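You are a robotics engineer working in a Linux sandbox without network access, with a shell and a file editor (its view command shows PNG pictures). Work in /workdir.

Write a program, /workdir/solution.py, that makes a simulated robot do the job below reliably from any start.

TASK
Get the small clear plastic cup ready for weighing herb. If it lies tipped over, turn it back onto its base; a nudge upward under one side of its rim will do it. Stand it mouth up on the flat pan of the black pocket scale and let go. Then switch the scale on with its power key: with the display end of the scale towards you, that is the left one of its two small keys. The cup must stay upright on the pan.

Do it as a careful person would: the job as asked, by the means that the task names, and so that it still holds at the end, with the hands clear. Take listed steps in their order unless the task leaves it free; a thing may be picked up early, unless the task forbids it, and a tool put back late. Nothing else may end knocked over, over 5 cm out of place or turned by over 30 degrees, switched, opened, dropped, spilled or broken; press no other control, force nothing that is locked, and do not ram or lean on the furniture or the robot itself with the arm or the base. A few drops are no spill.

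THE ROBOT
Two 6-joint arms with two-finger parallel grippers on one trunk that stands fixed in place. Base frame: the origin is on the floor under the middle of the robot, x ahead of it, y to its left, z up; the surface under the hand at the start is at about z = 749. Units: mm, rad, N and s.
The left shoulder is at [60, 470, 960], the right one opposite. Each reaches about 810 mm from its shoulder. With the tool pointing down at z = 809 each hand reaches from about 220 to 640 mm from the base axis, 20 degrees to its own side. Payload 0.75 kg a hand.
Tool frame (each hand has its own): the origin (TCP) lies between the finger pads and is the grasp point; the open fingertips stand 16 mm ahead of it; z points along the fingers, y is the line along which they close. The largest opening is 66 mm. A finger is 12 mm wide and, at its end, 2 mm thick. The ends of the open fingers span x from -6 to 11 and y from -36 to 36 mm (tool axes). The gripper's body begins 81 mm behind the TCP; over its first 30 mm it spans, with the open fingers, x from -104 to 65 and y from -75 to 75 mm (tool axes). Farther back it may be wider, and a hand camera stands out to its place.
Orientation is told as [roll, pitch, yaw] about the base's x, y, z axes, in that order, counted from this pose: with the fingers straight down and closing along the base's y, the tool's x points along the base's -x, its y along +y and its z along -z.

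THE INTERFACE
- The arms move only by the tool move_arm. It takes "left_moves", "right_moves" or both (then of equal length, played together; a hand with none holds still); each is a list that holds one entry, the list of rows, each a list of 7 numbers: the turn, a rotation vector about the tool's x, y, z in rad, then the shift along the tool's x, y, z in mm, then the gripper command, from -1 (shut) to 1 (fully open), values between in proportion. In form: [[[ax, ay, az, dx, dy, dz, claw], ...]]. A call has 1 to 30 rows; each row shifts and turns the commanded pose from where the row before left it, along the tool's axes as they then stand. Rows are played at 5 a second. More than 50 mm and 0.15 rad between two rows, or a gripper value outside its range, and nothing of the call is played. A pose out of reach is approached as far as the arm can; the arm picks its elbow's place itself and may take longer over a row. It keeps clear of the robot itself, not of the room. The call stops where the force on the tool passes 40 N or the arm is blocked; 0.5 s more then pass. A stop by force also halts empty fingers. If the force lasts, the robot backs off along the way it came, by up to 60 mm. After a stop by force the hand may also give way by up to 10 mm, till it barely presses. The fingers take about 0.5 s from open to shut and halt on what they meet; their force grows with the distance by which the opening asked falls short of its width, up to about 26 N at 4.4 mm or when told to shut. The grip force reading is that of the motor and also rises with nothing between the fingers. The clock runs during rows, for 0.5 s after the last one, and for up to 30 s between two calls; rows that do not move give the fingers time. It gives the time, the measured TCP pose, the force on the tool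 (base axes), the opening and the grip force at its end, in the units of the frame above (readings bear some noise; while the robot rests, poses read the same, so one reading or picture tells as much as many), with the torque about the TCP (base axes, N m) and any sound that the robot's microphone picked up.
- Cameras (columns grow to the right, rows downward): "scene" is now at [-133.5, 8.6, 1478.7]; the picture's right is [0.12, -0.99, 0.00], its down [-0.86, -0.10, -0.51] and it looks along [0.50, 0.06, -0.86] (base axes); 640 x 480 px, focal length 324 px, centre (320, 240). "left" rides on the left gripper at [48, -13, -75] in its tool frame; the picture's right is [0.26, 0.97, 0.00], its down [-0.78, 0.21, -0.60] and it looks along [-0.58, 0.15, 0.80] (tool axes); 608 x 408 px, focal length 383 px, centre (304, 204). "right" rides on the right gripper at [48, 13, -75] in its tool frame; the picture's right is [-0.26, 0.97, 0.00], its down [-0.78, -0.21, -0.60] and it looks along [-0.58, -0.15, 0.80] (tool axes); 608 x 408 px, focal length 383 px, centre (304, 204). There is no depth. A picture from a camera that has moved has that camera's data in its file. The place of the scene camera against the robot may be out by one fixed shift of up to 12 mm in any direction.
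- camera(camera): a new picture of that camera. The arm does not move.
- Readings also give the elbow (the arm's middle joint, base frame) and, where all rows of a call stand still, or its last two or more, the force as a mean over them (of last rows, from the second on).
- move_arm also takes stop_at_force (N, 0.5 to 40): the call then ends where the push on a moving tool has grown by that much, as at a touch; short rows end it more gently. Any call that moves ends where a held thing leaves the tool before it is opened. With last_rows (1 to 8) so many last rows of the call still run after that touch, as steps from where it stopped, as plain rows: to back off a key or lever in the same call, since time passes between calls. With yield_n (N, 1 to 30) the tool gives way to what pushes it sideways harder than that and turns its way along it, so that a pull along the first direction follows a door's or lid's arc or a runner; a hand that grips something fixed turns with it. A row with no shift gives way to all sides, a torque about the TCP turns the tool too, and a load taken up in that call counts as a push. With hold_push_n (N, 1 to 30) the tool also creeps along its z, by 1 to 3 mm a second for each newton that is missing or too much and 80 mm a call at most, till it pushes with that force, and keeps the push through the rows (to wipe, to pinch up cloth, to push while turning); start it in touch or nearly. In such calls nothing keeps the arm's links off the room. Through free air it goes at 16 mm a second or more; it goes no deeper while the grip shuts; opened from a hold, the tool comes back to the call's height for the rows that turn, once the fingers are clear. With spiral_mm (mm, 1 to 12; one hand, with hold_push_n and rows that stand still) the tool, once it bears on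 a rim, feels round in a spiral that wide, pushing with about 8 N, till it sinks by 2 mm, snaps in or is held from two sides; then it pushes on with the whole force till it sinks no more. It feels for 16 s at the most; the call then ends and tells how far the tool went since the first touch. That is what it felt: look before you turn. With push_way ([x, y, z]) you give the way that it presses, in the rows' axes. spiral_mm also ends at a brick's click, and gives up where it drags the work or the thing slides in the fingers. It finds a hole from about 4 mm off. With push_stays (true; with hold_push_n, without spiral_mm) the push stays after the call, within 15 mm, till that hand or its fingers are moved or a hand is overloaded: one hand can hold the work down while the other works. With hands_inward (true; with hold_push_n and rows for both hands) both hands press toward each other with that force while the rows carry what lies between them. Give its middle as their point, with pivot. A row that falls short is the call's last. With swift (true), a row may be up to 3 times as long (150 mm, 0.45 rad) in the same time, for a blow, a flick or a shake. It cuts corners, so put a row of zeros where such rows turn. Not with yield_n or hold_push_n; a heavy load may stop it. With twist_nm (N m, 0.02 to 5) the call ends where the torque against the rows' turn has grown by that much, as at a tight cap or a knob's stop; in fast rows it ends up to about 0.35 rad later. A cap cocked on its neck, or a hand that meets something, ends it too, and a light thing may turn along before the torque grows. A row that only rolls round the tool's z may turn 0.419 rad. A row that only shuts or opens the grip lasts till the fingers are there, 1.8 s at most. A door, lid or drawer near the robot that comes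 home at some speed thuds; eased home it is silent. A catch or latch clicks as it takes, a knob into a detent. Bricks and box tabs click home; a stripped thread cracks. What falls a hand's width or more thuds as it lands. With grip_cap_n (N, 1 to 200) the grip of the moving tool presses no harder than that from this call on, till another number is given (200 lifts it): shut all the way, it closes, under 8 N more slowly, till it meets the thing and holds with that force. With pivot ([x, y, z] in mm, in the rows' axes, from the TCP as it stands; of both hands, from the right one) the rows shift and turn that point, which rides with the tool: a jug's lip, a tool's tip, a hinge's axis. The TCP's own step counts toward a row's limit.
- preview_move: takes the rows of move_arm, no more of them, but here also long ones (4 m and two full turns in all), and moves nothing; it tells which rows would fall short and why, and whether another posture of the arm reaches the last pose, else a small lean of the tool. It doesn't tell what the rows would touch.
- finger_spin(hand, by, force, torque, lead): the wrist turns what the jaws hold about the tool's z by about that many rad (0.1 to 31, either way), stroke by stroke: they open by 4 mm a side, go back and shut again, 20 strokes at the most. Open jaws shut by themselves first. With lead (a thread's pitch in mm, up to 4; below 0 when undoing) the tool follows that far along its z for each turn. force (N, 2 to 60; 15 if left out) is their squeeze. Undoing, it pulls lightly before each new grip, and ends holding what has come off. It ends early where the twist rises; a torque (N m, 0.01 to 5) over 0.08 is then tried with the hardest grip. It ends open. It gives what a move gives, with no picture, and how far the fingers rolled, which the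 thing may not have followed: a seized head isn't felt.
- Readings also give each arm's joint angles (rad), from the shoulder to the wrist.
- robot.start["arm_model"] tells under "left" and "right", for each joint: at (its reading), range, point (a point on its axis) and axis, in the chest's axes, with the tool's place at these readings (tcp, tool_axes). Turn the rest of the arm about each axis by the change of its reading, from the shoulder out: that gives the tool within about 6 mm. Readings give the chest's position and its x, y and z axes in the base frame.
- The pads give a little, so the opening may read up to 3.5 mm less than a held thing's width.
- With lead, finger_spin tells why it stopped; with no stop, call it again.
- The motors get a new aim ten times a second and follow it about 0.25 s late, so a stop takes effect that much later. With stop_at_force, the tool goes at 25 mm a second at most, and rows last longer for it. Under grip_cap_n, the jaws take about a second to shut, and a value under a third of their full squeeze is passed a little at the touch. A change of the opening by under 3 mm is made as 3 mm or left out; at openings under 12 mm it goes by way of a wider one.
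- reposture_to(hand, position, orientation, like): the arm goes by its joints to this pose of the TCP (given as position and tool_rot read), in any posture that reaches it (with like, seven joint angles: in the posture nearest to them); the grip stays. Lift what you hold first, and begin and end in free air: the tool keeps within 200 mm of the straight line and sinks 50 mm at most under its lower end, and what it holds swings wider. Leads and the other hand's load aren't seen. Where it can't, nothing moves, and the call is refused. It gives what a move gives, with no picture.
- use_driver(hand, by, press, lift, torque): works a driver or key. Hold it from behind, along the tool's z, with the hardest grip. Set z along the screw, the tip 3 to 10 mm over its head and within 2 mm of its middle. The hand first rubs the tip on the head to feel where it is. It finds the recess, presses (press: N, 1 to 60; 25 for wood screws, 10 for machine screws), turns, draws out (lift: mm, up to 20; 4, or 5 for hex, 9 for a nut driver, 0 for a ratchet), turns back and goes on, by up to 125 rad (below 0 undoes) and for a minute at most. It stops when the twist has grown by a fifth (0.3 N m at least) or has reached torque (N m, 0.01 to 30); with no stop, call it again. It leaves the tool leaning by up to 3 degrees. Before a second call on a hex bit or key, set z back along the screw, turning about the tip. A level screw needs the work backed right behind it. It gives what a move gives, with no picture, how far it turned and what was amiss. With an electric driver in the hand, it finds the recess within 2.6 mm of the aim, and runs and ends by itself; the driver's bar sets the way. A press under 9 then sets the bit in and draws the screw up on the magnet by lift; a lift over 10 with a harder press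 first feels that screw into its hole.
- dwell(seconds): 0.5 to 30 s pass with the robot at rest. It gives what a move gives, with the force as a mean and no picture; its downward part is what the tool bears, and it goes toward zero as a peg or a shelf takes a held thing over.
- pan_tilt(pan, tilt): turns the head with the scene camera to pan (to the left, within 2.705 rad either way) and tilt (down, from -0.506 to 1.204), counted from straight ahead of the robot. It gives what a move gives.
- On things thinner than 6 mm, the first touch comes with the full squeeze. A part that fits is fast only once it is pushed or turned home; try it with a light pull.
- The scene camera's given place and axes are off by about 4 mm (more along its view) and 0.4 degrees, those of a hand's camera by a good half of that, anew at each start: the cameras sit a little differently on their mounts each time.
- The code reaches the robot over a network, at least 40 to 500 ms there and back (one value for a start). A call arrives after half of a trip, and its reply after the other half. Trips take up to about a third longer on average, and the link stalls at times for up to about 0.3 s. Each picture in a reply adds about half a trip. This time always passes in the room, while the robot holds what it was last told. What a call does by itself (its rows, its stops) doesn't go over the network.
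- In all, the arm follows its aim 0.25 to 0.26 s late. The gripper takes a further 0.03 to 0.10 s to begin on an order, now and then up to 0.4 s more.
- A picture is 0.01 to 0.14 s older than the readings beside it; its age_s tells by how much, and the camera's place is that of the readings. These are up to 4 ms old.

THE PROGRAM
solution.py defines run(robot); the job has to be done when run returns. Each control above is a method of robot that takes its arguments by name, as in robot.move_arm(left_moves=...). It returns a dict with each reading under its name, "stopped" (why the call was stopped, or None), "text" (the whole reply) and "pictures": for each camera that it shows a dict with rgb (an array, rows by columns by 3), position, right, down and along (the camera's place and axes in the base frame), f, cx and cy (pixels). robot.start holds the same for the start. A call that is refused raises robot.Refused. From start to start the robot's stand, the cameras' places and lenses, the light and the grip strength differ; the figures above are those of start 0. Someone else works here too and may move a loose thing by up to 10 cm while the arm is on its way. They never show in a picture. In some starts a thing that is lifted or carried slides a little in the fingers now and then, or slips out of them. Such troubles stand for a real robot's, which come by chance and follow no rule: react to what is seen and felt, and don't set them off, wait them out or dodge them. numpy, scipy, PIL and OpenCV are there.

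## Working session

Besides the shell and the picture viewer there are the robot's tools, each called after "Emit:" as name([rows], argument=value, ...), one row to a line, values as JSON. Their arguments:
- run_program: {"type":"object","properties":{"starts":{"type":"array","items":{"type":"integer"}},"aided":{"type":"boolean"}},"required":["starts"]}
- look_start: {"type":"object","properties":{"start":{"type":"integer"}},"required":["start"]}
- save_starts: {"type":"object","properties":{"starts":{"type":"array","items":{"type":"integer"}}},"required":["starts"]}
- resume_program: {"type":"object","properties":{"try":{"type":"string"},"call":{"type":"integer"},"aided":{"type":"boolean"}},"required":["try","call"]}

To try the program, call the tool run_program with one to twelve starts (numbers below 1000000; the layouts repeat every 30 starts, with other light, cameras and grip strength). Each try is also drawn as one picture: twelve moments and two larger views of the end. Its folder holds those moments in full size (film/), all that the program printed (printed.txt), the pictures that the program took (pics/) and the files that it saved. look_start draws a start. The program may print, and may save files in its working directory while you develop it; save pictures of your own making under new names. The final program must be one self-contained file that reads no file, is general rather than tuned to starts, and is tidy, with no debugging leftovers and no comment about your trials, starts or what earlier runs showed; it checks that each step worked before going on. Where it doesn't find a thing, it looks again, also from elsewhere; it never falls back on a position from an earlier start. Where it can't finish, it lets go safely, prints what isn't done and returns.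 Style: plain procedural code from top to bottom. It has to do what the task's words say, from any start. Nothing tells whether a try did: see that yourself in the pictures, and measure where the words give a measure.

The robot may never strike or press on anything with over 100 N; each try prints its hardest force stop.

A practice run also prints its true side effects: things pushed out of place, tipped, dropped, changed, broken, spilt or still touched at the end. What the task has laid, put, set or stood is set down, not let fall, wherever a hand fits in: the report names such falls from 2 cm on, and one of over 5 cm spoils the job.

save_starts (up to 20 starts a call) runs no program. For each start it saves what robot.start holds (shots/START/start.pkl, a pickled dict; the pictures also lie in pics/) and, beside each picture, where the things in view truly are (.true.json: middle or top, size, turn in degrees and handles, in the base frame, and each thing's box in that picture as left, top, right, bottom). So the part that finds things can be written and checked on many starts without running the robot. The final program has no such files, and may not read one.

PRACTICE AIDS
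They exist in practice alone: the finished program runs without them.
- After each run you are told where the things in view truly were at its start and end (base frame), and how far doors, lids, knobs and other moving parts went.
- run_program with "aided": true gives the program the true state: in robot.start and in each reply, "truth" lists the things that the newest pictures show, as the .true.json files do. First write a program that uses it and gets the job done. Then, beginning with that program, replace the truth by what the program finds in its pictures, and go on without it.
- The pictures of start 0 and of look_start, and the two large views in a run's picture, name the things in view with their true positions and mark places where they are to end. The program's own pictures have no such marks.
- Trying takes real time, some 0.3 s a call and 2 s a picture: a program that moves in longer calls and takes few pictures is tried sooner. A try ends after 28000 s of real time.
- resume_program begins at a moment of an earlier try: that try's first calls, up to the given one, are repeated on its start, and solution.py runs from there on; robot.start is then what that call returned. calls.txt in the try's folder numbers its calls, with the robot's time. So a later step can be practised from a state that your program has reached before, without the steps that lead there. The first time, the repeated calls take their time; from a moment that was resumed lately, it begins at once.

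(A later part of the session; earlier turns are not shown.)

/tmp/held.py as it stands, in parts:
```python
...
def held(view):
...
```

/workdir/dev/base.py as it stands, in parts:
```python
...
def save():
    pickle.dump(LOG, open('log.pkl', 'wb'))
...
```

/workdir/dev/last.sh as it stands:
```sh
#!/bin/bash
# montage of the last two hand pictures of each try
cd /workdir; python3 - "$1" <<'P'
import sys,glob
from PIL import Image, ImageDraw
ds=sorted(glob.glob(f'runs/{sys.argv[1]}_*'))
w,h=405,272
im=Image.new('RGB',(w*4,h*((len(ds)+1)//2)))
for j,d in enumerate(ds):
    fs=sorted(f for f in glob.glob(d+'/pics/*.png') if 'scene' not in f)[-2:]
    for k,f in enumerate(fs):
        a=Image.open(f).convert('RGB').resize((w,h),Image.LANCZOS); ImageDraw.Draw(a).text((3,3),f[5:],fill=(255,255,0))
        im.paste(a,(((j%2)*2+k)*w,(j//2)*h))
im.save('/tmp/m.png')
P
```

Emit:
run_program(starts=[133,134,135,136,137,138,139,140,141,142,143,144])

```text
start 133: the program ran to its end; ended at 101 s after 67 calls; force stops 0; side effects: none; picture: runs/039_start133/film.png
truly, at the start (base frame, mm): weighing cup middle [463.0, 65.0, 767.0], turned -158.0 degrees; scale pan top [493.0, -50.0, 763.0], turned -90.0 degrees; scale power key middle [456.0, -32.0, 761.0], slid to -0.0 (shut 0.0, open 1.0); dial middle [450.0, 160.0, 797.0], turned to -0.0 degrees (shut 0.0, open 355.0); kitchen timer middle [450.0, 160.0, 766.0], turned -90.0 degrees; scale tare key middle [456.0, -68.0, 761.0], slid to -0.0 (shut 0.0, open 1.0); pocket scale middle [480.0, -50.0, 756.0], turned -90.0 degrees; tea bag middle [610.0, 295.0, 753.0]
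truly, at the end (base frame, mm): weighing cup middle [496.0, -49.0, 781.0], turned -124.0 degrees; scale pan top [492.0, -50.0, 763.0], turned -90.0 degrees; scale power key middle [456.0, -32.0, 761.0], slid to -0.0 (shut 0.0, open 1.0); dial middle [450.0, 160.0, 797.0], turned to -0.0 degrees (shut 0.0, open 355.0); kitchen timer middle [450.0, 160.0, 766.0], turned -90.0 degrees; scale tare key middle [456.0, -68.0, 761.0], slid to -0.0 (shut 0.0, open 1.0); pocket scale middle [480.0, -50.0, 756.0], turned -90.0 degrees; tea bag middle [610.0, 295.0, 753.0]
truly, parts that move: scale power key slides from 0 (shut) to 1 (open) mm: -0 at the start, -0 to 1 on the way, -0 at the end; dial turns from 0 (shut) to 355 (open) degrees: -0 at the start, -0 to -0 on the way, -0 at the end; scale tare key slides from 0 (shut) to 1 (open) mm: -0 at the start, -0 to -0 on the way, -0 at the end
The cup stands on the pan and the scale is on.

start 134: the program ran to its end; ended at 80 s after 60 calls; force stops 0; side effects: none; picture: runs/039_start134/film.png
truly, at the start (base frame, mm): weighing cup middle [363.0, 14.0, 767.0], turned -158.0 degrees; scale pan top [392.0, -100.0, 763.0], turned -90.0 degrees; dial middle [350.0, 110.0, 797.0], turned to -0.0 degrees (shut 0.0, open 355.0); pocket scale middle [380.0, -100.0, 756.0], turned -90.0 degrees; kitchen timer middle [350.0, 110.0, 766.0], turned -90.0 degrees; tea bag middle [510.0, 245.0, 753.0]; wooden pestle middle [613.0, -323.0, 766.0], turned 16.0 degrees; spare plastic liner sheet middle [565.0, 71.0, 749.0], its own corners [[455.0, 156.0, 749.0], [455.0, -14.0, 749.0], [675.0, -14.0, 750.0], [675.0, 156.0, 749.0]], 100% lying open; sealed sachet middle [713.0, -163.0, 797.0],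 turned -94.0 degrees; sealed sachet middle [713.0, -155.0, 797.0], turned -94.0 degrees; sealed sachet middle [713.0, -151.0, 796.0], turned -94.0 degrees; sealed sachet middle [714.0, -181.0, 797.0], turned -94.0 degrees; sealed sachet middle [714.0, -159.0, 796.0], turned -94.0 degrees; sealed sachet middle [715.0, -146.0, 797.0], turned -94.0 degrees; sealed sachet middle [714.0, -142.0, 796.0], turned -94.0 degrees; sealed sachet middle [715.0, -185.0, 796.0], turned -94.0 degrees
truly, at the end (base frame, mm): weighing cup middle [393.0, -98.0, 781.0], turned -114.0 degrees; scale pan top [393.0, -100.0, 763.0], turned -90.0 degrees; dial middle [350.0, 110.0, 797.0], turned to -0.0 degrees (shut 0.0, open 355.0); kitchen timer middle [350.0, 110.0, 766.0], turned -90.0 degrees; scale tare key middle [356.0, -118.0, 761.0], slid to -0.0 (shut 0.0, open 1.0); tea bag middle [510.0, 245.0, 753.0]; pocket scale middle [380.0, -100.0, 756.0], turned -90.0 degrees; sponge middle [515.0, 455.0, 765.0]; wooden pestle middle [613.0, -323.0, 766.0], turned 16.0 degrees; tea bag middle [600.0, 235.0, 753.0]; wooden mortar middle [596.0, -524.0, 805.0], turned -90.0 degrees
truly, parts that move: dial turns from 0 (shut) to 355 (open) degrees: -0 at the start, -0 to -0 on the way, -0 at the end; scale power key slides from 0 (shut) to 1 (open) mm: -0 at the start, -0 to 1 on the way, -0 at the end; scale tare key slides from 0 (shut) to 1 (open) mm: -0 at the start, -0 to -0 on the way, -0 at the end
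The cup stands on the pan and the scale is on.

start 135: the program ran to its end; ended at 99 s after 64 calls; force stops 0; side effects: none; picture: runs/039_start135/film.png
truly, at the start (base frame, mm): weighing cup middle [413.0, 14.0, 767.0], turned -158.0 degrees; scale pan top [442.0, -100.0, 763.0], turned -90.0 degrees; scale power key middle [406.0, -82.0, 761.0], slid to -0.0 (shut 0.0, open 1.0); dial middle [400.0, 110.0, 797.0], turned to -0.0 degrees (shut 0.0, open 355.0); scale tare key middle [406.0, -118.0, 761.0], slid to -0.0 (shut 0.0, open 1.0); pocket scale middle [430.0, -100.0, 756.0], turned -90.0 degrees; kitchen timer middle [400.0, 110.0, 766.0], turned -90.0 degrees; tea bag middle [560.0, 245.0, 753.0]
truly, at the end (base frame, mm): weighing cup middle [443.0, -95.0, 781.0], turned -114.0 degrees; scale pan top [443.0, -100.0, 763.0], turned -90.0 degrees; scale power key middle [406.0, -82.0, 761.0], slid to -0.0 (shut 0.0, open 1.0); dial middle [400.0, 110.0, 797.0], turned to -0.0 degrees (shut 0.0, open 355.0); kitchen timer middle [400.0, 110.0, 766.0], turned -90.0 degrees; scale tare key middle [406.0, -118.0, 761.0], slid to -0.0 (shut 0.0, open 1.0); pocket scale middle [430.0, -100.0, 756.0], turned -90.0 degrees; tea bag middle [560.0, 245.0, 753.0]; sponge middle [565.0, 455.0, 765.0]
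truly, parts that move: scale power key slides from 0 (shut) to 1 (open) mm: -0 at the start, -0 to 1 on the way, -0 at the end; dial turns from 0 (shut) to 355 (open) degrees: -0 at the start, -0 to -0 on the way, -0 at the end; scale tare key slides from 0 (shut) to 1 (open) mm: -0 at the start, -0 to -0 on the way, -0 at the end
The cup stands on the pan and the scale is on.

start 136: the program ran to its end; ended at 89 s after 64 calls; force stops 0; side effects: none; picture: runs/039_start136/film.png
truly, at the start (base frame, mm): weighing cup middle [363.0, 64.0, 767.0], turned -158.0 degrees; scale pan top [392.0, -50.0, 763.0], turned -90.0 degrees; dial middle [350.0, 160.0, 797.0], turned to -0.0 degrees (shut 0.0, open 355.0); kitchen timer middle [350.0, 160.0, 766.0], turned -90.0 degrees; pocket scale middle [380.0, -50.0, 756.0], turned -90.0 degrees; tea bag middle [510.0, 295.0, 753.0]; spare plastic liner sheet middle [565.0, 121.0, 749.0], its own corners [[455.0, 206.0, 749.0], [455.0, 36.0, 749.0], [675.0, 36.0, 750.0], [675.0, 206.0, 749.0]], 100% lying open; wooden pestle middle [613.0, -273.0, 766.0], turned 16.0 degrees; tea bag middle [600.0, 285.0, 753.0]; sealed sachet middle [713.0, -113.0, 797.0], turned -94.0 degrees; sealed sachet middle [714.0, -131.0, 797.0], turned -94.0 degrees; sealed sachet middle [715.0, -135.0, 796.0], turned -94.0 degrees; sealed sachet middle [713.0, -105.0, 797.0], turned -94.0 degrees; sealed sachet middle [714.0, -109.0, 796.0], turned -94.0 degrees; sealed sachet middle [716.0, -127.0, 796.0], turned -94.0 degrees; sealed sachet middle [713.0, -101.0, 796.0], turned -94.0 degrees
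truly, at the end (base frame, mm): weighing cup middle [394.0, -48.0, 781.0], turned -119.0 degrees; scale pan top [393.0, -50.0, 763.0], turned -90.0 degrees; dial middle [350.0, 160.0, 797.0], turned to -0.0 degrees (shut 0.0, open 355.0); kitchen timer middle [350.0, 160.0, 766.0], turned -90.0 degrees; tea bag middle [510.0, 295.0, 753.0]; pocket scale middle [380.0, -50.0, 756.0], turned -90.0 degrees; sponge middle [515.0, 505.0, 765.0]; tea bag middle [600.0, 285.0, 753.0]; wooden pestle middle [613.0, -273.0, 766.0], turned 16.0 degrees; wooden mortar middle [596.0, -474.0, 805.0], turned -90.0 degrees; spare plastic liner sheet middle [565.0, 121.0, 749.0], its own corners [[455.0, 206.0, 749.0], [455.0, 36.0, 749.0], [675.0, 36.0, 750.0], [675.0, 206.0, 749.0]], 100% lying open
truly, parts that move: dial turns from 0 (shut) to 355 (open) degrees: -0 at the start, -0 to -0 on the way, -0 at the end; scale power key slides from 0 (shut) to 1 (open) mm: -0 at the start, -0 to 1 on the way, -0 at the end; scale tare key slides from 0 (shut) to 1 (open) mm: -0 at the start, -0 to -0 on the way, -0 at the end
The cup stands on the pan and the scale is on.

start 137: the program ran to its end; ended at 96 s after 68 calls; force stops 0; side effects: none; picture: runs/039_start137/film.png
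truly, at the start (base frame, mm): weighing cup middle [463.0, 64.0, 767.0], turned -158.0 degrees; scale pan top [492.0, -50.0, 763.0], turned -90.0 degrees; dial middle [450.0, 160.0, 797.0], turned to -0.0 degrees (shut 0.0, open 355.0); kitchen timer middle [450.0, 160.0, 766.0], turned -90.0 degrees; scale tare key middle [456.0, -68.0, 761.0], slid to -0.0 (shut 0.0, open 1.0); pocket scale middle [480.0, -50.0, 756.0], turned -90.0 degrees; tea bag middle [610.0, 295.0, 753.0]; spare plastic liner sheet middle [665.0, 121.0, 749.0], its own corners [[555.0, 206.0, 749.0], [555.0, 36.0, 749.0], [775.0, 36.0, 750.0], [775.0, 206.0, 749.0]], 100% lying open; tea bag middle [700.0, 285.0, 753.0]; sponge middle [615.0, 505.0, 765.0]
truly, at the end (base frame, mm): weighing cup middle [496.0, -51.0, 781.0], turned -115.0 degrees; scale pan top [493.0, -50.0, 763.0], turned -90.0 degrees; dial middle [450.0, 160.0, 797.0], turned to -0.0 degrees (shut 0.0, open 355.0); kitchen timer middle [450.0, 160.0, 766.0], turned -90.0 degrees; pocket scale middle [480.0, -50.0, 756.0], turned -90.0 degrees; tea bag middle [610.0, 295.0, 753.0]
truly, parts that move: dial turns from 0 (shut) to 355 (open) degrees: -0 at the start, -0 to -0 on the way, -0 at the end; scale tare key slides from 0 (shut) to 1 (open) mm: -0 at the start, -0 to -0 on the way, -0 at the end; scale power key slides from 0 (shut) to 1 (open) mm: -0 at the start, -0 to 1 on the way, -0 at the end
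The cup stands on the pan and the scale is on.

start 138: the program ran to its end; ended at 88 s after 59 calls; force stops 0; side effects: none; picture: runs/039_start138/film.png
truly, at the start (base frame, mm): weighing cup middle [363.0, 14.0, 767.0], turned -158.0 degrees; scale pan top [392.0, -100.0, 763.0], turned -90.0 degrees; scale power key middle [356.0, -82.0, 761.0], slid to -0.0 (shut 0.0, open 1.0); dial middle [350.0, 110.0, 797.0], turned to -0.0 degrees (shut 0.0, open 355.0); kitchen timer middle [350.0, 110.0, 766.0], turned -90.0 degrees; scale tare key middle [356.0, -118.0, 761.0], slid to -0.0 (shut 0.0, open 1.0); pocket scale middle [380.0, -100.0, 756.0], turned -90.0 degrees; spare plastic liner sheet middle [565.0, 71.0, 749.0], its own corners [[455.0, 156.0, 749.0], [455.0, -14.0, 749.0], [675.0, -14.0, 750.0], [675.0, 156.0, 749.0]], 100% lying open; tea bag middle [510.0, 245.0, 753.0]; tea bag middle [600.0, 235.0, 753.0]; wooden pestle middle [613.0, -323.0, 766.0], turned 16.0 degrees; sealed sachet middle [713.0, -163.0, 797.0], turned -94.0 degrees; sealed sachet middle [713.0, -155.0, 797.0], turned -94.0 degrees; sealed sachet middle [713.0, -151.0, 796.0], turned -94.0 degrees; sealed sachet middle [715.0, -138.0, 797.0], turned -94.0 degrees; sealed sachet middle [714.0, -142.0, 796.0], turned -94.0 degrees
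truly, at the end (base frame, mm): weighing cup middle [395.0, -98.0, 781.0], turned -114.0 degrees; scale pan top [393.0, -100.0, 763.0], turned -90.0 degrees; scale power key middle [356.0, -82.0, 761.0], slid to -0.0 (shut 0.0, open 1.0); dial middle [350.0, 110.0, 797.0], turned to -0.0 degrees (shut 0.0, open 355.0); scale tare key middle [356.0, -118.0, 761.0], slid to -0.0 (shut 0.0, open 1.0); kitchen timer middle [350.0, 110.0, 766.0], turned -90.0 degrees; pocket scale middle [380.0, -100.0, 756.0], turned -90.0 degrees; tea bag middle [510.0, 245.0, 753.0]; sponge middle [515.0, 455.0, 765.0]; wooden pestle middle [613.0, -323.0, 766.0], turned 16.0 degrees; tea bag middle [600.0, 235.0, 753.0]; wooden mortar middle [596.0, -524.0, 805.0], turned -90.0 degrees
truly, parts that move: scale power key slides from 0 (shut) to 1 (open) mm: -0 at the start, -0 to 1 on the way, -0 at the end; dial turns from 0 (shut) to 355 (open) degrees: -0 at the start, -0 to -0 on the way, -0 at the end; scale tare key slides from 0 (shut) to 1 (open) mm: -0 at the start, -0 to -0 on the way, -0 at the end
The cup stands on the pan and the scale is on.

start 139: the program ran to its end; ended at 106 s after 65 calls; force stops 0; side effects: none; picture: runs/039_start139/film.png
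truly, at the start (base frame, mm): weighing cup middle [413.0, 14.0, 767.0], turned -158.0 degrees; scale pan top [442.0, -100.0, 763.0], turned -90.0 degrees; dial middle [400.0, 110.0, 797.0], turned to -0.0 degrees (shut 0.0, open 355.0); scale tare key middle [406.0, -118.0, 761.0], slid to -0.0 (shut 0.0, open 1.0); pocket scale middle [430.0, -100.0, 756.0], turned -90.0 degrees; kitchen timer middle [400.0, 110.0, 766.0], turned -90.0 degrees; wooden pestle middle [663.0, -323.0, 766.0], turned 16.0 degrees; tea bag middle [560.0, 245.0, 753.0]
truly, at the end (base frame, mm): weighing cup middle [442.0, -100.0, 781.0], turned -115.0 degrees; scale pan top [442.0, -100.0, 763.0], turned -91.0 degrees; scale power key middle [406.0, -82.0, 761.0], slid to -0.0 (shut 0.0, open 1.0); dial middle [400.0, 110.0, 797.0], turned to -0.0 degrees (shut 0.0, open 355.0); kitchen timer middle [400.0, 110.0, 766.0], turned -90.0 degrees; scale tare key middle [405.0, -118.0, 761.0], slid to -0.0 (shut 0.0, open 1.0); pocket scale middle [430.0, -100.0, 756.0], turned -91.0 degrees; tea bag middle [560.0, 245.0, 753.0]; sponge middle [565.0, 455.0, 765.0]
truly, parts that move: dial turns from 0 (shut) to 355 (open) degrees: -0 at the start, -0 to -0 on the way, -0 at the end; scale tare key slides from 0 (shut) to 1 (open) mm: -0 at the start, -0 to -0 on the way, -0 at the end; scale power key slides from 0 (shut) to 1 (open) mm: -0 at the start, -0 to 1 on the way, -0 at the end
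The cup stands on the pan and the scale is on.

start 140: the program ran to its end; ended at 101 s after 62 calls; force stops 0; side effects: none; picture: runs/039_start140/film.png
truly, at the start (base frame, mm): weighing cup middle [413.0, 15.0, 767.0], turned -158.0 degrees; scale pan top [443.0, -100.0, 763.0], turned -90.0 degrees; scale power key middle [406.0, -82.0, 761.0], slid to -0.0 (shut 0.0, open 1.0); dial middle [400.0, 110.0, 797.0], turned to -0.0 degrees (shut 0.0, open 355.0); kitchen timer middle [400.0, 110.0, 766.0], turned -90.0 degrees; scale tare key middle [406.0, -118.0, 761.0], slid to -0.0 (shut 0.0, open 1.0); pocket scale middle [430.0, -100.0, 756.0], turned -90.0 degrees; tea bag middle [560.0, 245.0, 753.0]; spare plastic liner sheet middle [615.0, 71.0, 749.0], its own corners [[505.0, 156.0, 749.0], [505.0, -14.0, 749.0], [725.0, -13.0, 750.0], [725.0, 156.0, 749.0]], 100% lying open; tea bag middle [650.0, 235.0, 753.0]; wooden pestle middle [663.0, -323.0, 766.0], turned 16.0 degrees
truly, at the end (base frame, mm): weighing cup middle [442.0, -99.0, 781.0], turned -116.0 degrees; scale pan top [443.0, -100.0, 763.0], turned -90.0 degrees; scale power key middle [406.0, -83.0, 761.0], slid to -0.0 (shut 0.0, open 1.0); dial middle [400.0, 110.0, 797.0], turned to -0.0 degrees (shut 0.0, open 355.0); kitchen timer middle [400.0, 110.0, 766.0], turned -90.0 degrees; scale tare key middle [406.0, -119.0, 761.0], slid to -0.0 (shut 0.0, open 1.0); pocket scale middle [430.0, -100.0, 756.0], turned -90.0 degrees; tea bag middle [560.0, 245.0, 753.0]; sponge middle [565.0, 455.0, 765.0]; wooden pestle middle [663.0, -323.0, 766.0], turned 16.0 degrees
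truly, parts that move: scale power key slides from 0 (shut) to 1 (open) mm: -0 at the start, -0 to 1 on the way, -0 at the end; dial turns from 0 (shut) to 355 (open) degrees: -0 at the start, -0 to -0 on the way, -0 at the end; scale tare key slides from 0 (shut) to 1 (open) mm: -0 at the start, -0 to -0 on the way, -0 at the end
The cup stands on the pan and the scale is on.

start 141: the program ran to its end; ended at 80 s after 58 calls; force stops 0; side effects: none; picture: runs/039_start141/film.png
truly, at the start (base frame, mm): weighing cup middle [413.0, 14.0, 767.0], turned -158.0 degrees; scale pan top [442.0, -100.0, 763.0], turned -90.0 degrees; scale power key middle [406.0, -82.0, 761.0], slid to -0.0 (shut 0.0, open 1.0); dial middle [400.0, 110.0, 797.0], turned to -0.0 degrees (shut 0.0, open 355.0); kitchen timer middle [400.0, 110.0, 766.0], turned -90.0 degrees; scale tare key middle [406.0, -118.0, 761.0], slid to -0.0 (shut 0.0, open 1.0); pocket scale middle [430.0, -100.0, 756.0], turned -90.0 degrees; tea bag middle [560.0, 245.0, 753.0]; spare plastic liner sheet middle [615.0, 71.0, 749.0], its own corners [[505.0, 156.0, 749.0], [505.0, -14.0, 749.0], [725.0, -14.0, 750.0], [725.0, 156.0, 749.0]], 100% lying open; tea bag middle [650.0, 235.0, 753.0]
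truly, at the end (base frame, mm): weighing cup middle [443.0, -98.0, 781.0], turned -111.0 degrees; scale pan top [442.0, -100.0, 763.0], turned -90.0 degrees; scale power key middle [406.0, -82.0, 761.0], slid to -0.0 (shut 0.0, open 1.0); dial middle [400.0, 110.0, 797.0], turned to -0.0 degrees (shut 0.0, open 355.0); scale tare key middle [406.0, -118.0, 761.0], slid to -0.0 (shut 0.0, open 1.0); kitchen timer middle [400.0, 110.0, 766.0], turned -90.0 degrees; pocket scale middle [430.0, -100.0, 756.0], turned -90.0 degrees; tea bag middle [560.0, 245.0, 753.0]; sponge middle [565.0, 455.0, 765.0]; wooden pestle middle [663.0, -323.0, 766.0], turned 16.0 degrees
truly, parts that move: scale power key slides from 0 (shut) to 1 (open) mm: -0 at the start, -0 to 1 on the way, -0 at the end; dial turns from 0 (shut) to 355 (open) degrees: -0 at the start, -0 to -0 on the way, -0 at the end; scale tare key slides from 0 (shut) to 1 (open) mm: -0 at the start, -0 to -0 on the way, -0 at the end
The cup stands on the pan and the scale is on.

start 142: the program ran to its end; ended at 104 s after 61 calls; force stops 0; side effects: none; picture: runs/039_start142/film.png
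truly, at the start (base frame, mm): weighing cup middle [413.0, 14.0, 767.0], turned -158.0 degrees; scale pan top [442.0, -100.0, 763.0], turned -90.0 degrees; scale power key middle [406.0, -82.0, 761.0], slid to -0.0 (shut 0.0, open 1.0); dial middle [400.0, 110.0, 797.0], turned to -0.0 degrees (shut 0.0, open 355.0); scale tare key middle [406.0, -118.0, 761.0], slid to -0.0 (shut 0.0, open 1.0); kitchen timer middle [400.0, 110.0, 766.0], turned -90.0 degrees; pocket scale middle [430.0, -100.0, 756.0], turned -90.0 degrees; tea bag middle [560.0, 245.0, 753.0]; spare plastic liner sheet middle [615.0, 71.0, 749.0], its own corners [[505.0, 156.0, 749.0], [505.0, -14.0, 749.0], [725.0, -14.0, 750.0], [725.0, 156.0, 749.0]], 100% lying open; tea bag middle [650.0, 235.0, 753.0]; wooden pestle middle [663.0, -323.0, 766.0], turned 16.0 degrees; sponge middle [565.0, 455.0, 765.0]; sealed sachet middle [763.0, -163.0, 797.0], turned -94.0 degrees; sealed sachet middle [763.0, -155.0, 797.0], turned -94.0 degrees; sealed sachet middle [764.0, -181.0, 797.0], turned -94.0 degrees; sealed sachet middle [763.0, -151.0, 796.0], turned -94.0 degrees
truly, at the end (base frame, mm): weighing cup middle [443.0, -101.0, 781.0], turned -112.0 degrees; scale pan top [442.0, -100.0, 763.0], turned -90.0 degrees; scale power key middle [406.0, -82.0, 761.0], slid to -0.0 (shut 0.0, open 1.0); dial middle [400.0, 110.0, 797.0], turned to -0.0 degrees (shut 0.0, open 355.0); scale tare key middle [406.0, -118.0, 761.0], slid to -0.0 (shut 0.0, open 1.0); kitchen timer middle [400.0, 110.0, 766.0], turned -90.0 degrees; pocket scale middle [430.0, -100.0, 756.0], turned -90.0 degrees; tea bag middle [560.0, 245.0, 753.0]; sponge middle [565.0, 455.0, 765.0]; wooden pestle middle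 [663.0, -323.0, 766.0], turned 16.0 degrees
truly, parts that move: scale power key slides from 0 (shut) to 1 (open) mm: -0 at the start, -0 to 1 on the way, -0 at the end; dial turns from 0 (shut) to 355 (open) degrees: -0 at the start, -0 to -0 on the way, -0 at the end; scale tare key slides from 0 (shut) to 1 (open) mm: -0 at the start, -0 to -0 on the way, -0 at the end
The cup stands on the pan and the scale is on.

start 143: the program ran to its end; ended at 103 s after 65 calls; force stops 0; side effects: none; picture: runs/039_start143/film.png
truly, at the start (base frame, mm): weighing cup middle [413.0, 15.0, 767.0], turned -158.0 degrees; scale pan top [443.0, -100.0, 763.0], turned -90.0 degrees; scale power key middle [406.0, -82.0, 761.0], slid to -0.0 (shut 0.0, open 1.0); pocket scale middle [430.0, -100.0, 756.0], turned -90.0 degrees; dial middle [400.0, 110.0, 797.0], turned to -0.0 degrees (shut 0.0, open 355.0); kitchen timer middle [400.0, 110.0, 766.0], turned -90.0 degrees; wooden pestle middle [663.0, -323.0, 766.0], turned 16.0 degrees; sealed sachet middle [764.0, -181.0, 797.0], turned -94.0 degrees; sealed sachet middle [765.0, -185.0, 796.0], turned -94.0 degrees; sealed sachet middle [763.0, -163.0, 797.0], turned -94.0 degrees; sealed sachet middle [766.0, -177.0, 796.0], turned -94.0 degrees; sealed sachet middle [763.0, -154.0, 797.0], turned -94.0 degrees; sealed sachet middle [766.0, -173.0, 797.0], turned -94.0 degrees; sealed sachet middle [764.0, -159.0, 796.0], turned -94.0 degrees; sealed sachet middle [766.0, -168.0, 797.0], turned -94.0 degrees; sealed sachet middle [763.0, -151.0, 796.0], turned -94.0 degrees
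truly, at the end (base frame, mm): weighing cup middle [444.0, -99.0, 781.0], turned -112.0 degrees; scale pan top [443.0, -101.0, 763.0], turned -89.0 degrees; scale power key middle [406.0, -83.0, 761.0], slid to -0.0 (shut 0.0, open 1.0); dial middle [400.0, 110.0, 797.0], turned to -0.0 degrees (shut 0.0, open 355.0); kitchen timer middle [400.0, 110.0, 766.0], turned -90.0 degrees; scale tare key middle [407.0, -119.0, 761.0], slid to -0.0 (shut 0.0, open 1.0); pocket scale middle [431.0, -101.0, 756.0], turned -89.0 degrees; tea bag middle [560.0, 245.0, 753.0]; sponge middle [565.0, 455.0, 765.0]; wooden pestle middle [663.0, -323.0, 766.0], turned 16.0 degrees
truly, parts that move: scale power key slides from 0 (shut) to 1 (open) mm: -0 at the start, -0 to 1 on the way, -0 at the end; dial turns from 0 (shut) to 355 (open) degrees: -0 at the start, -0 to -0 on the way, -0 at the end; scale tare key slides from 0 (shut) to 1 (open) mm: -0 at the start, -0 to -0 on the way, -0 at the end
The cup stands on the pan and the scale is on.

start 144: the program ran to its end; ended at 86 s after 61 calls; force stops 0; side effects: none; picture: runs/039_start144/film.png
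truly, at the start (base frame, mm): weighing cup middle [413.0, 15.0, 767.0], turned -158.0 degrees; scale pan top [443.0, -100.0, 763.0], turned -90.0 degrees; scale power key middle [406.0, -82.0, 761.0], slid to -0.0 (shut 0.0, open 1.0); dial middle [400.0, 110.0, 797.0], turned to -0.0 degrees (shut 0.0, open 355.0); scale tare key middle [406.0, -118.0, 761.0], slid to -0.0 (shut 0.0, open 1.0); pocket scale middle [430.0, -100.0, 756.0], turned -90.0 degrees; kitchen timer middle [400.0, 110.0, 766.0], turned -90.0 degrees; wooden pestle middle [663.0, -323.0, 766.0], turned 16.0 degrees; tea bag middle [560.0, 245.0, 753.0]
truly, at the end (base frame, mm): weighing cup middle [446.0, -98.0, 781.0], turned -113.0 degrees; scale pan top [442.0, -101.0, 763.0], turned -89.0 degrees; scale power key middle [405.0, -83.0, 761.0], slid to -0.0 (shut 0.0, open 1.0); dial middle [400.0, 110.0, 797.0], turned to -0.0 degrees (shut 0.0, open 355.0); scale tare key middle [406.0, -119.0, 761.0], slid to -0.0 (shut 0.0, open 1.0); kitchen timer middle [400.0, 110.0, 766.0], turned -90.0 degrees; pocket scale middle [430.0, -101.0, 756.0], turned -89.0 degrees; tea bag middle [560.0, 245.0, 753.0]; sponge middle [565.0, 455.0, 765.0]; wooden pestle middle [663.0, -323.0, 766.0], turned 16.0 degrees
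truly, parts that move: scale power key slides from 0 (shut) to 1 (open) mm: -0 at the start, -0 to 1 on the way, -0 at the end; dial turns from 0 (shut) to 355 (open) degrees: -0 at the start, -0 to -0 on the way, -0 at the end; scale tare key slides from 0 (shut) to 1 (open) mm: -0 at the start, -0 to -0 on the way, -0 at the end
The cup stands on the pan and the scale is on.
```

```bash
cd /workdir && dev/last.sh 039 && cp /tmp/m.png /tmp/end.png && python3 - <<'EOF'
import glob
from PIL import Image, ImageDraw
W=Image.new('RGB',(6*300,4*280))
for i,d in enumerate(sorted(glob.glob('runs/039_*'))):
    ps=sorted(glob.glob(d+'/pics/*_right.png')); print(d,len(ps),len(glob.glob(d+'/pics/*_left.png')))
    for j,p in enumerate((ps[-6],ps[-5])):
        im=Image.open(p).convert('RGB').crop((160,50,460,330)); ImageDraw.Draw(im).text((2,2),p[5:],fill=(255,255,0))
        k=2*i+j; W.paste(im,((k%6)*300,(k//6)*280))
W.save('/tmp/held.png')
EOF
```

```text
runs/039_start133 16 1
runs/039_start134 16 1
runs/039_start135 16 1
runs/039_start136 16 1
runs/039_start137 16 1
runs/039_start138 16 1
runs/039_start139 16 1
runs/039_start140 16 1
runs/039_start141 16 1
runs/039_start142 16 1
runs/039_start143 16 1
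runs/039_start144 16 1
```

View /tmp/end.png

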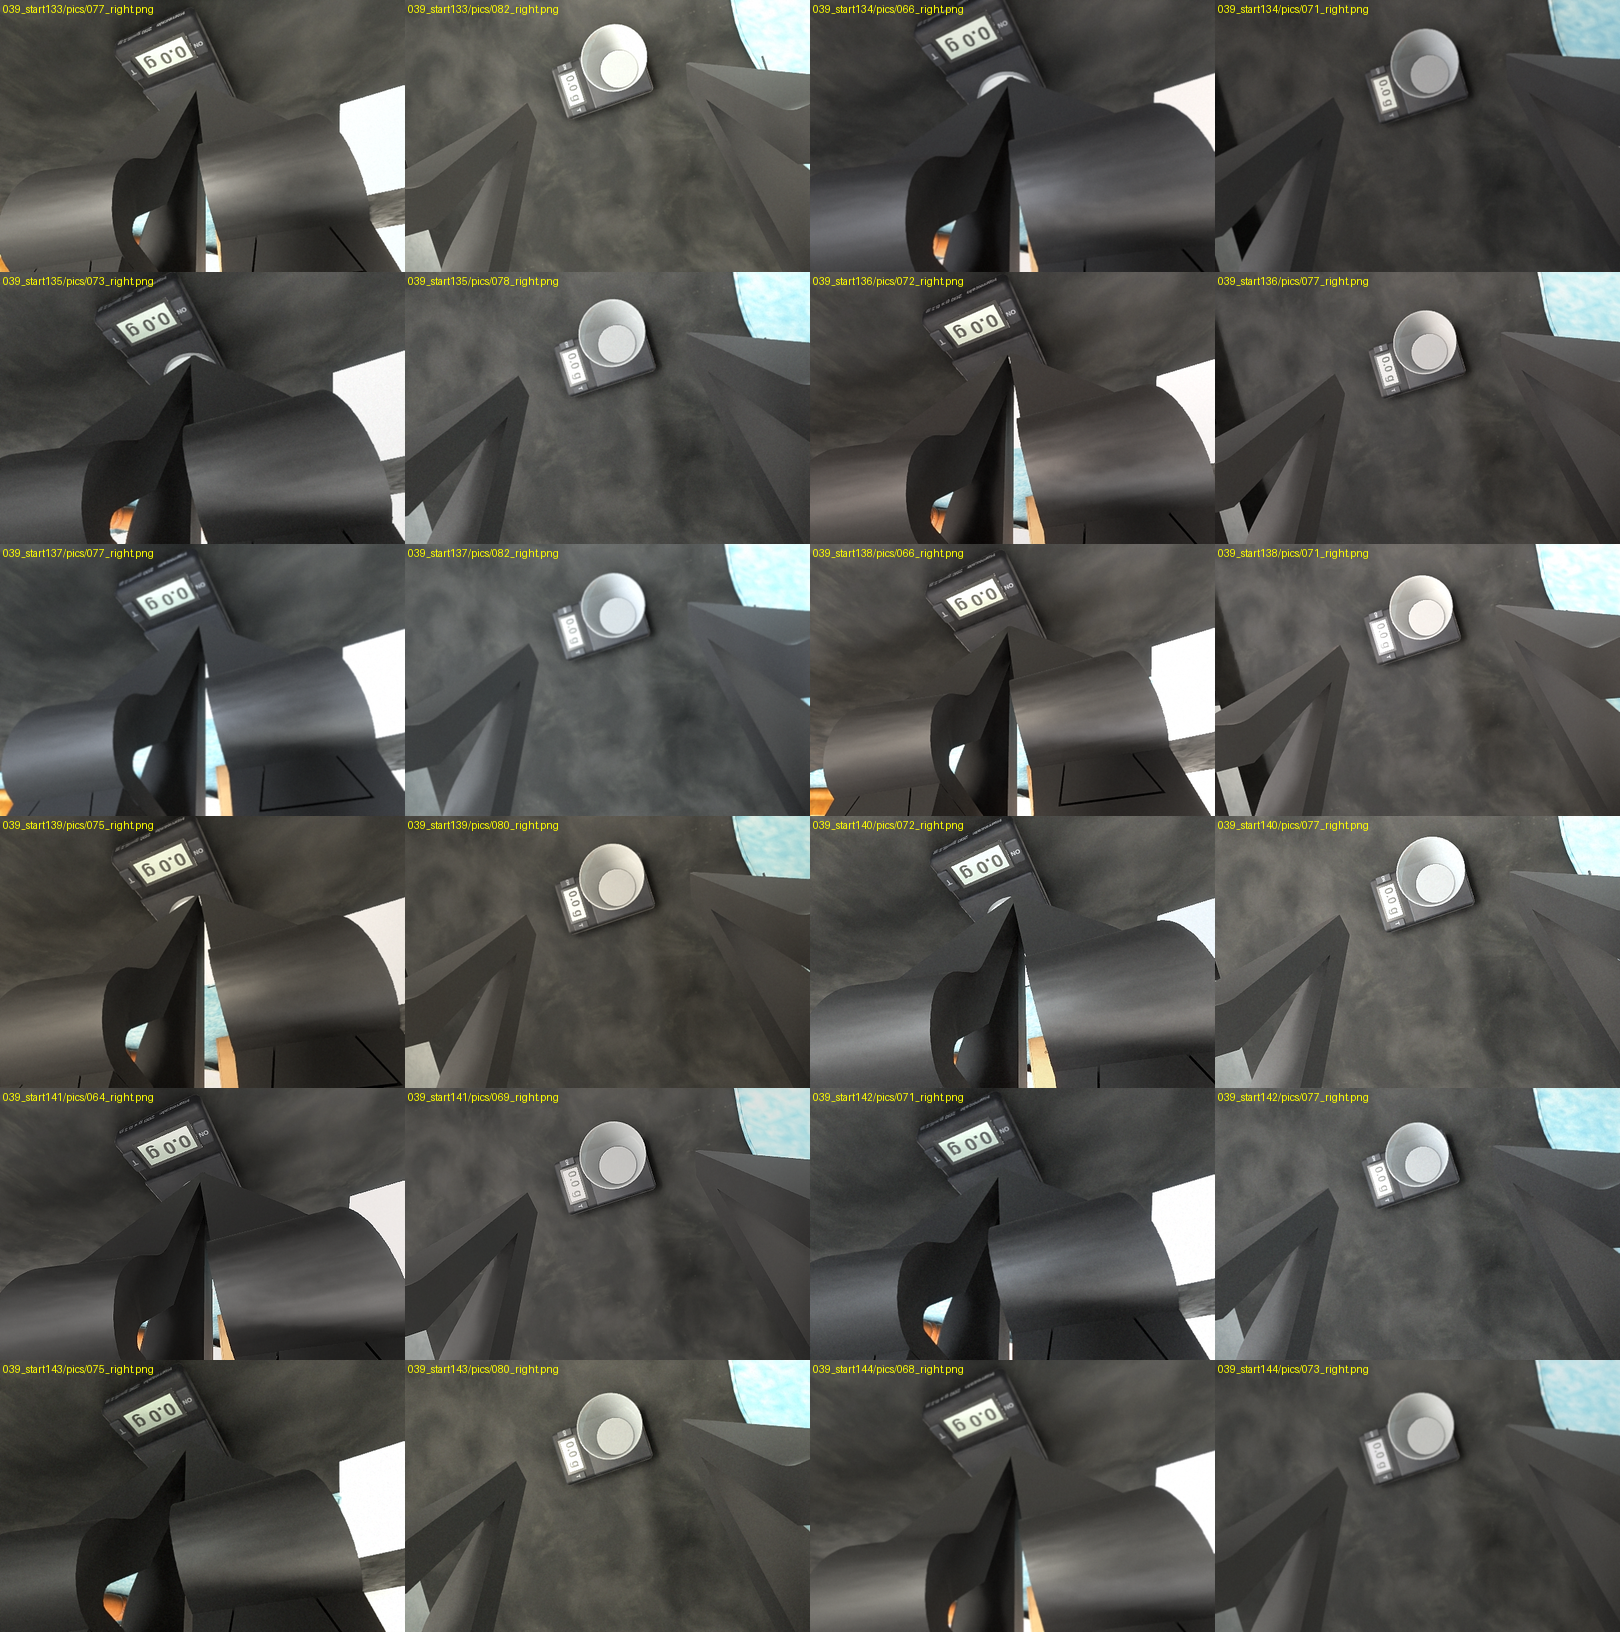

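View /tmp/held.png

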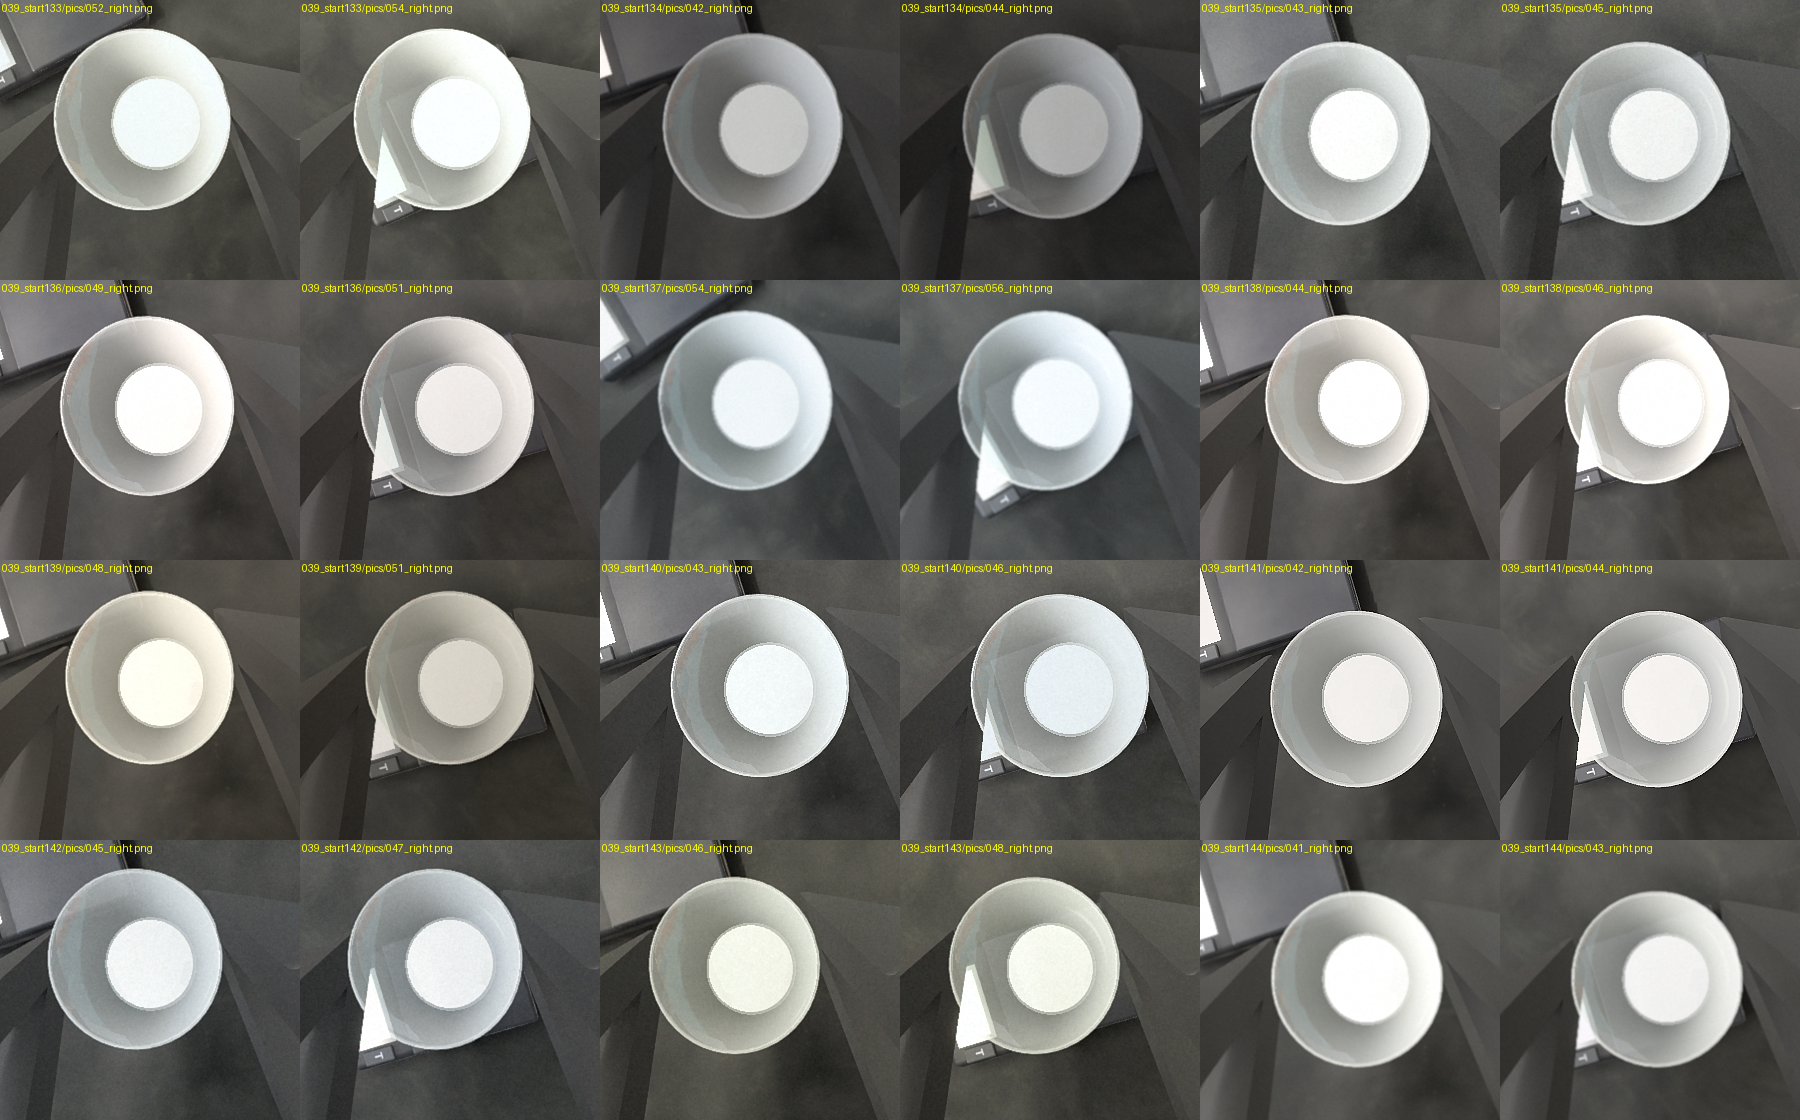

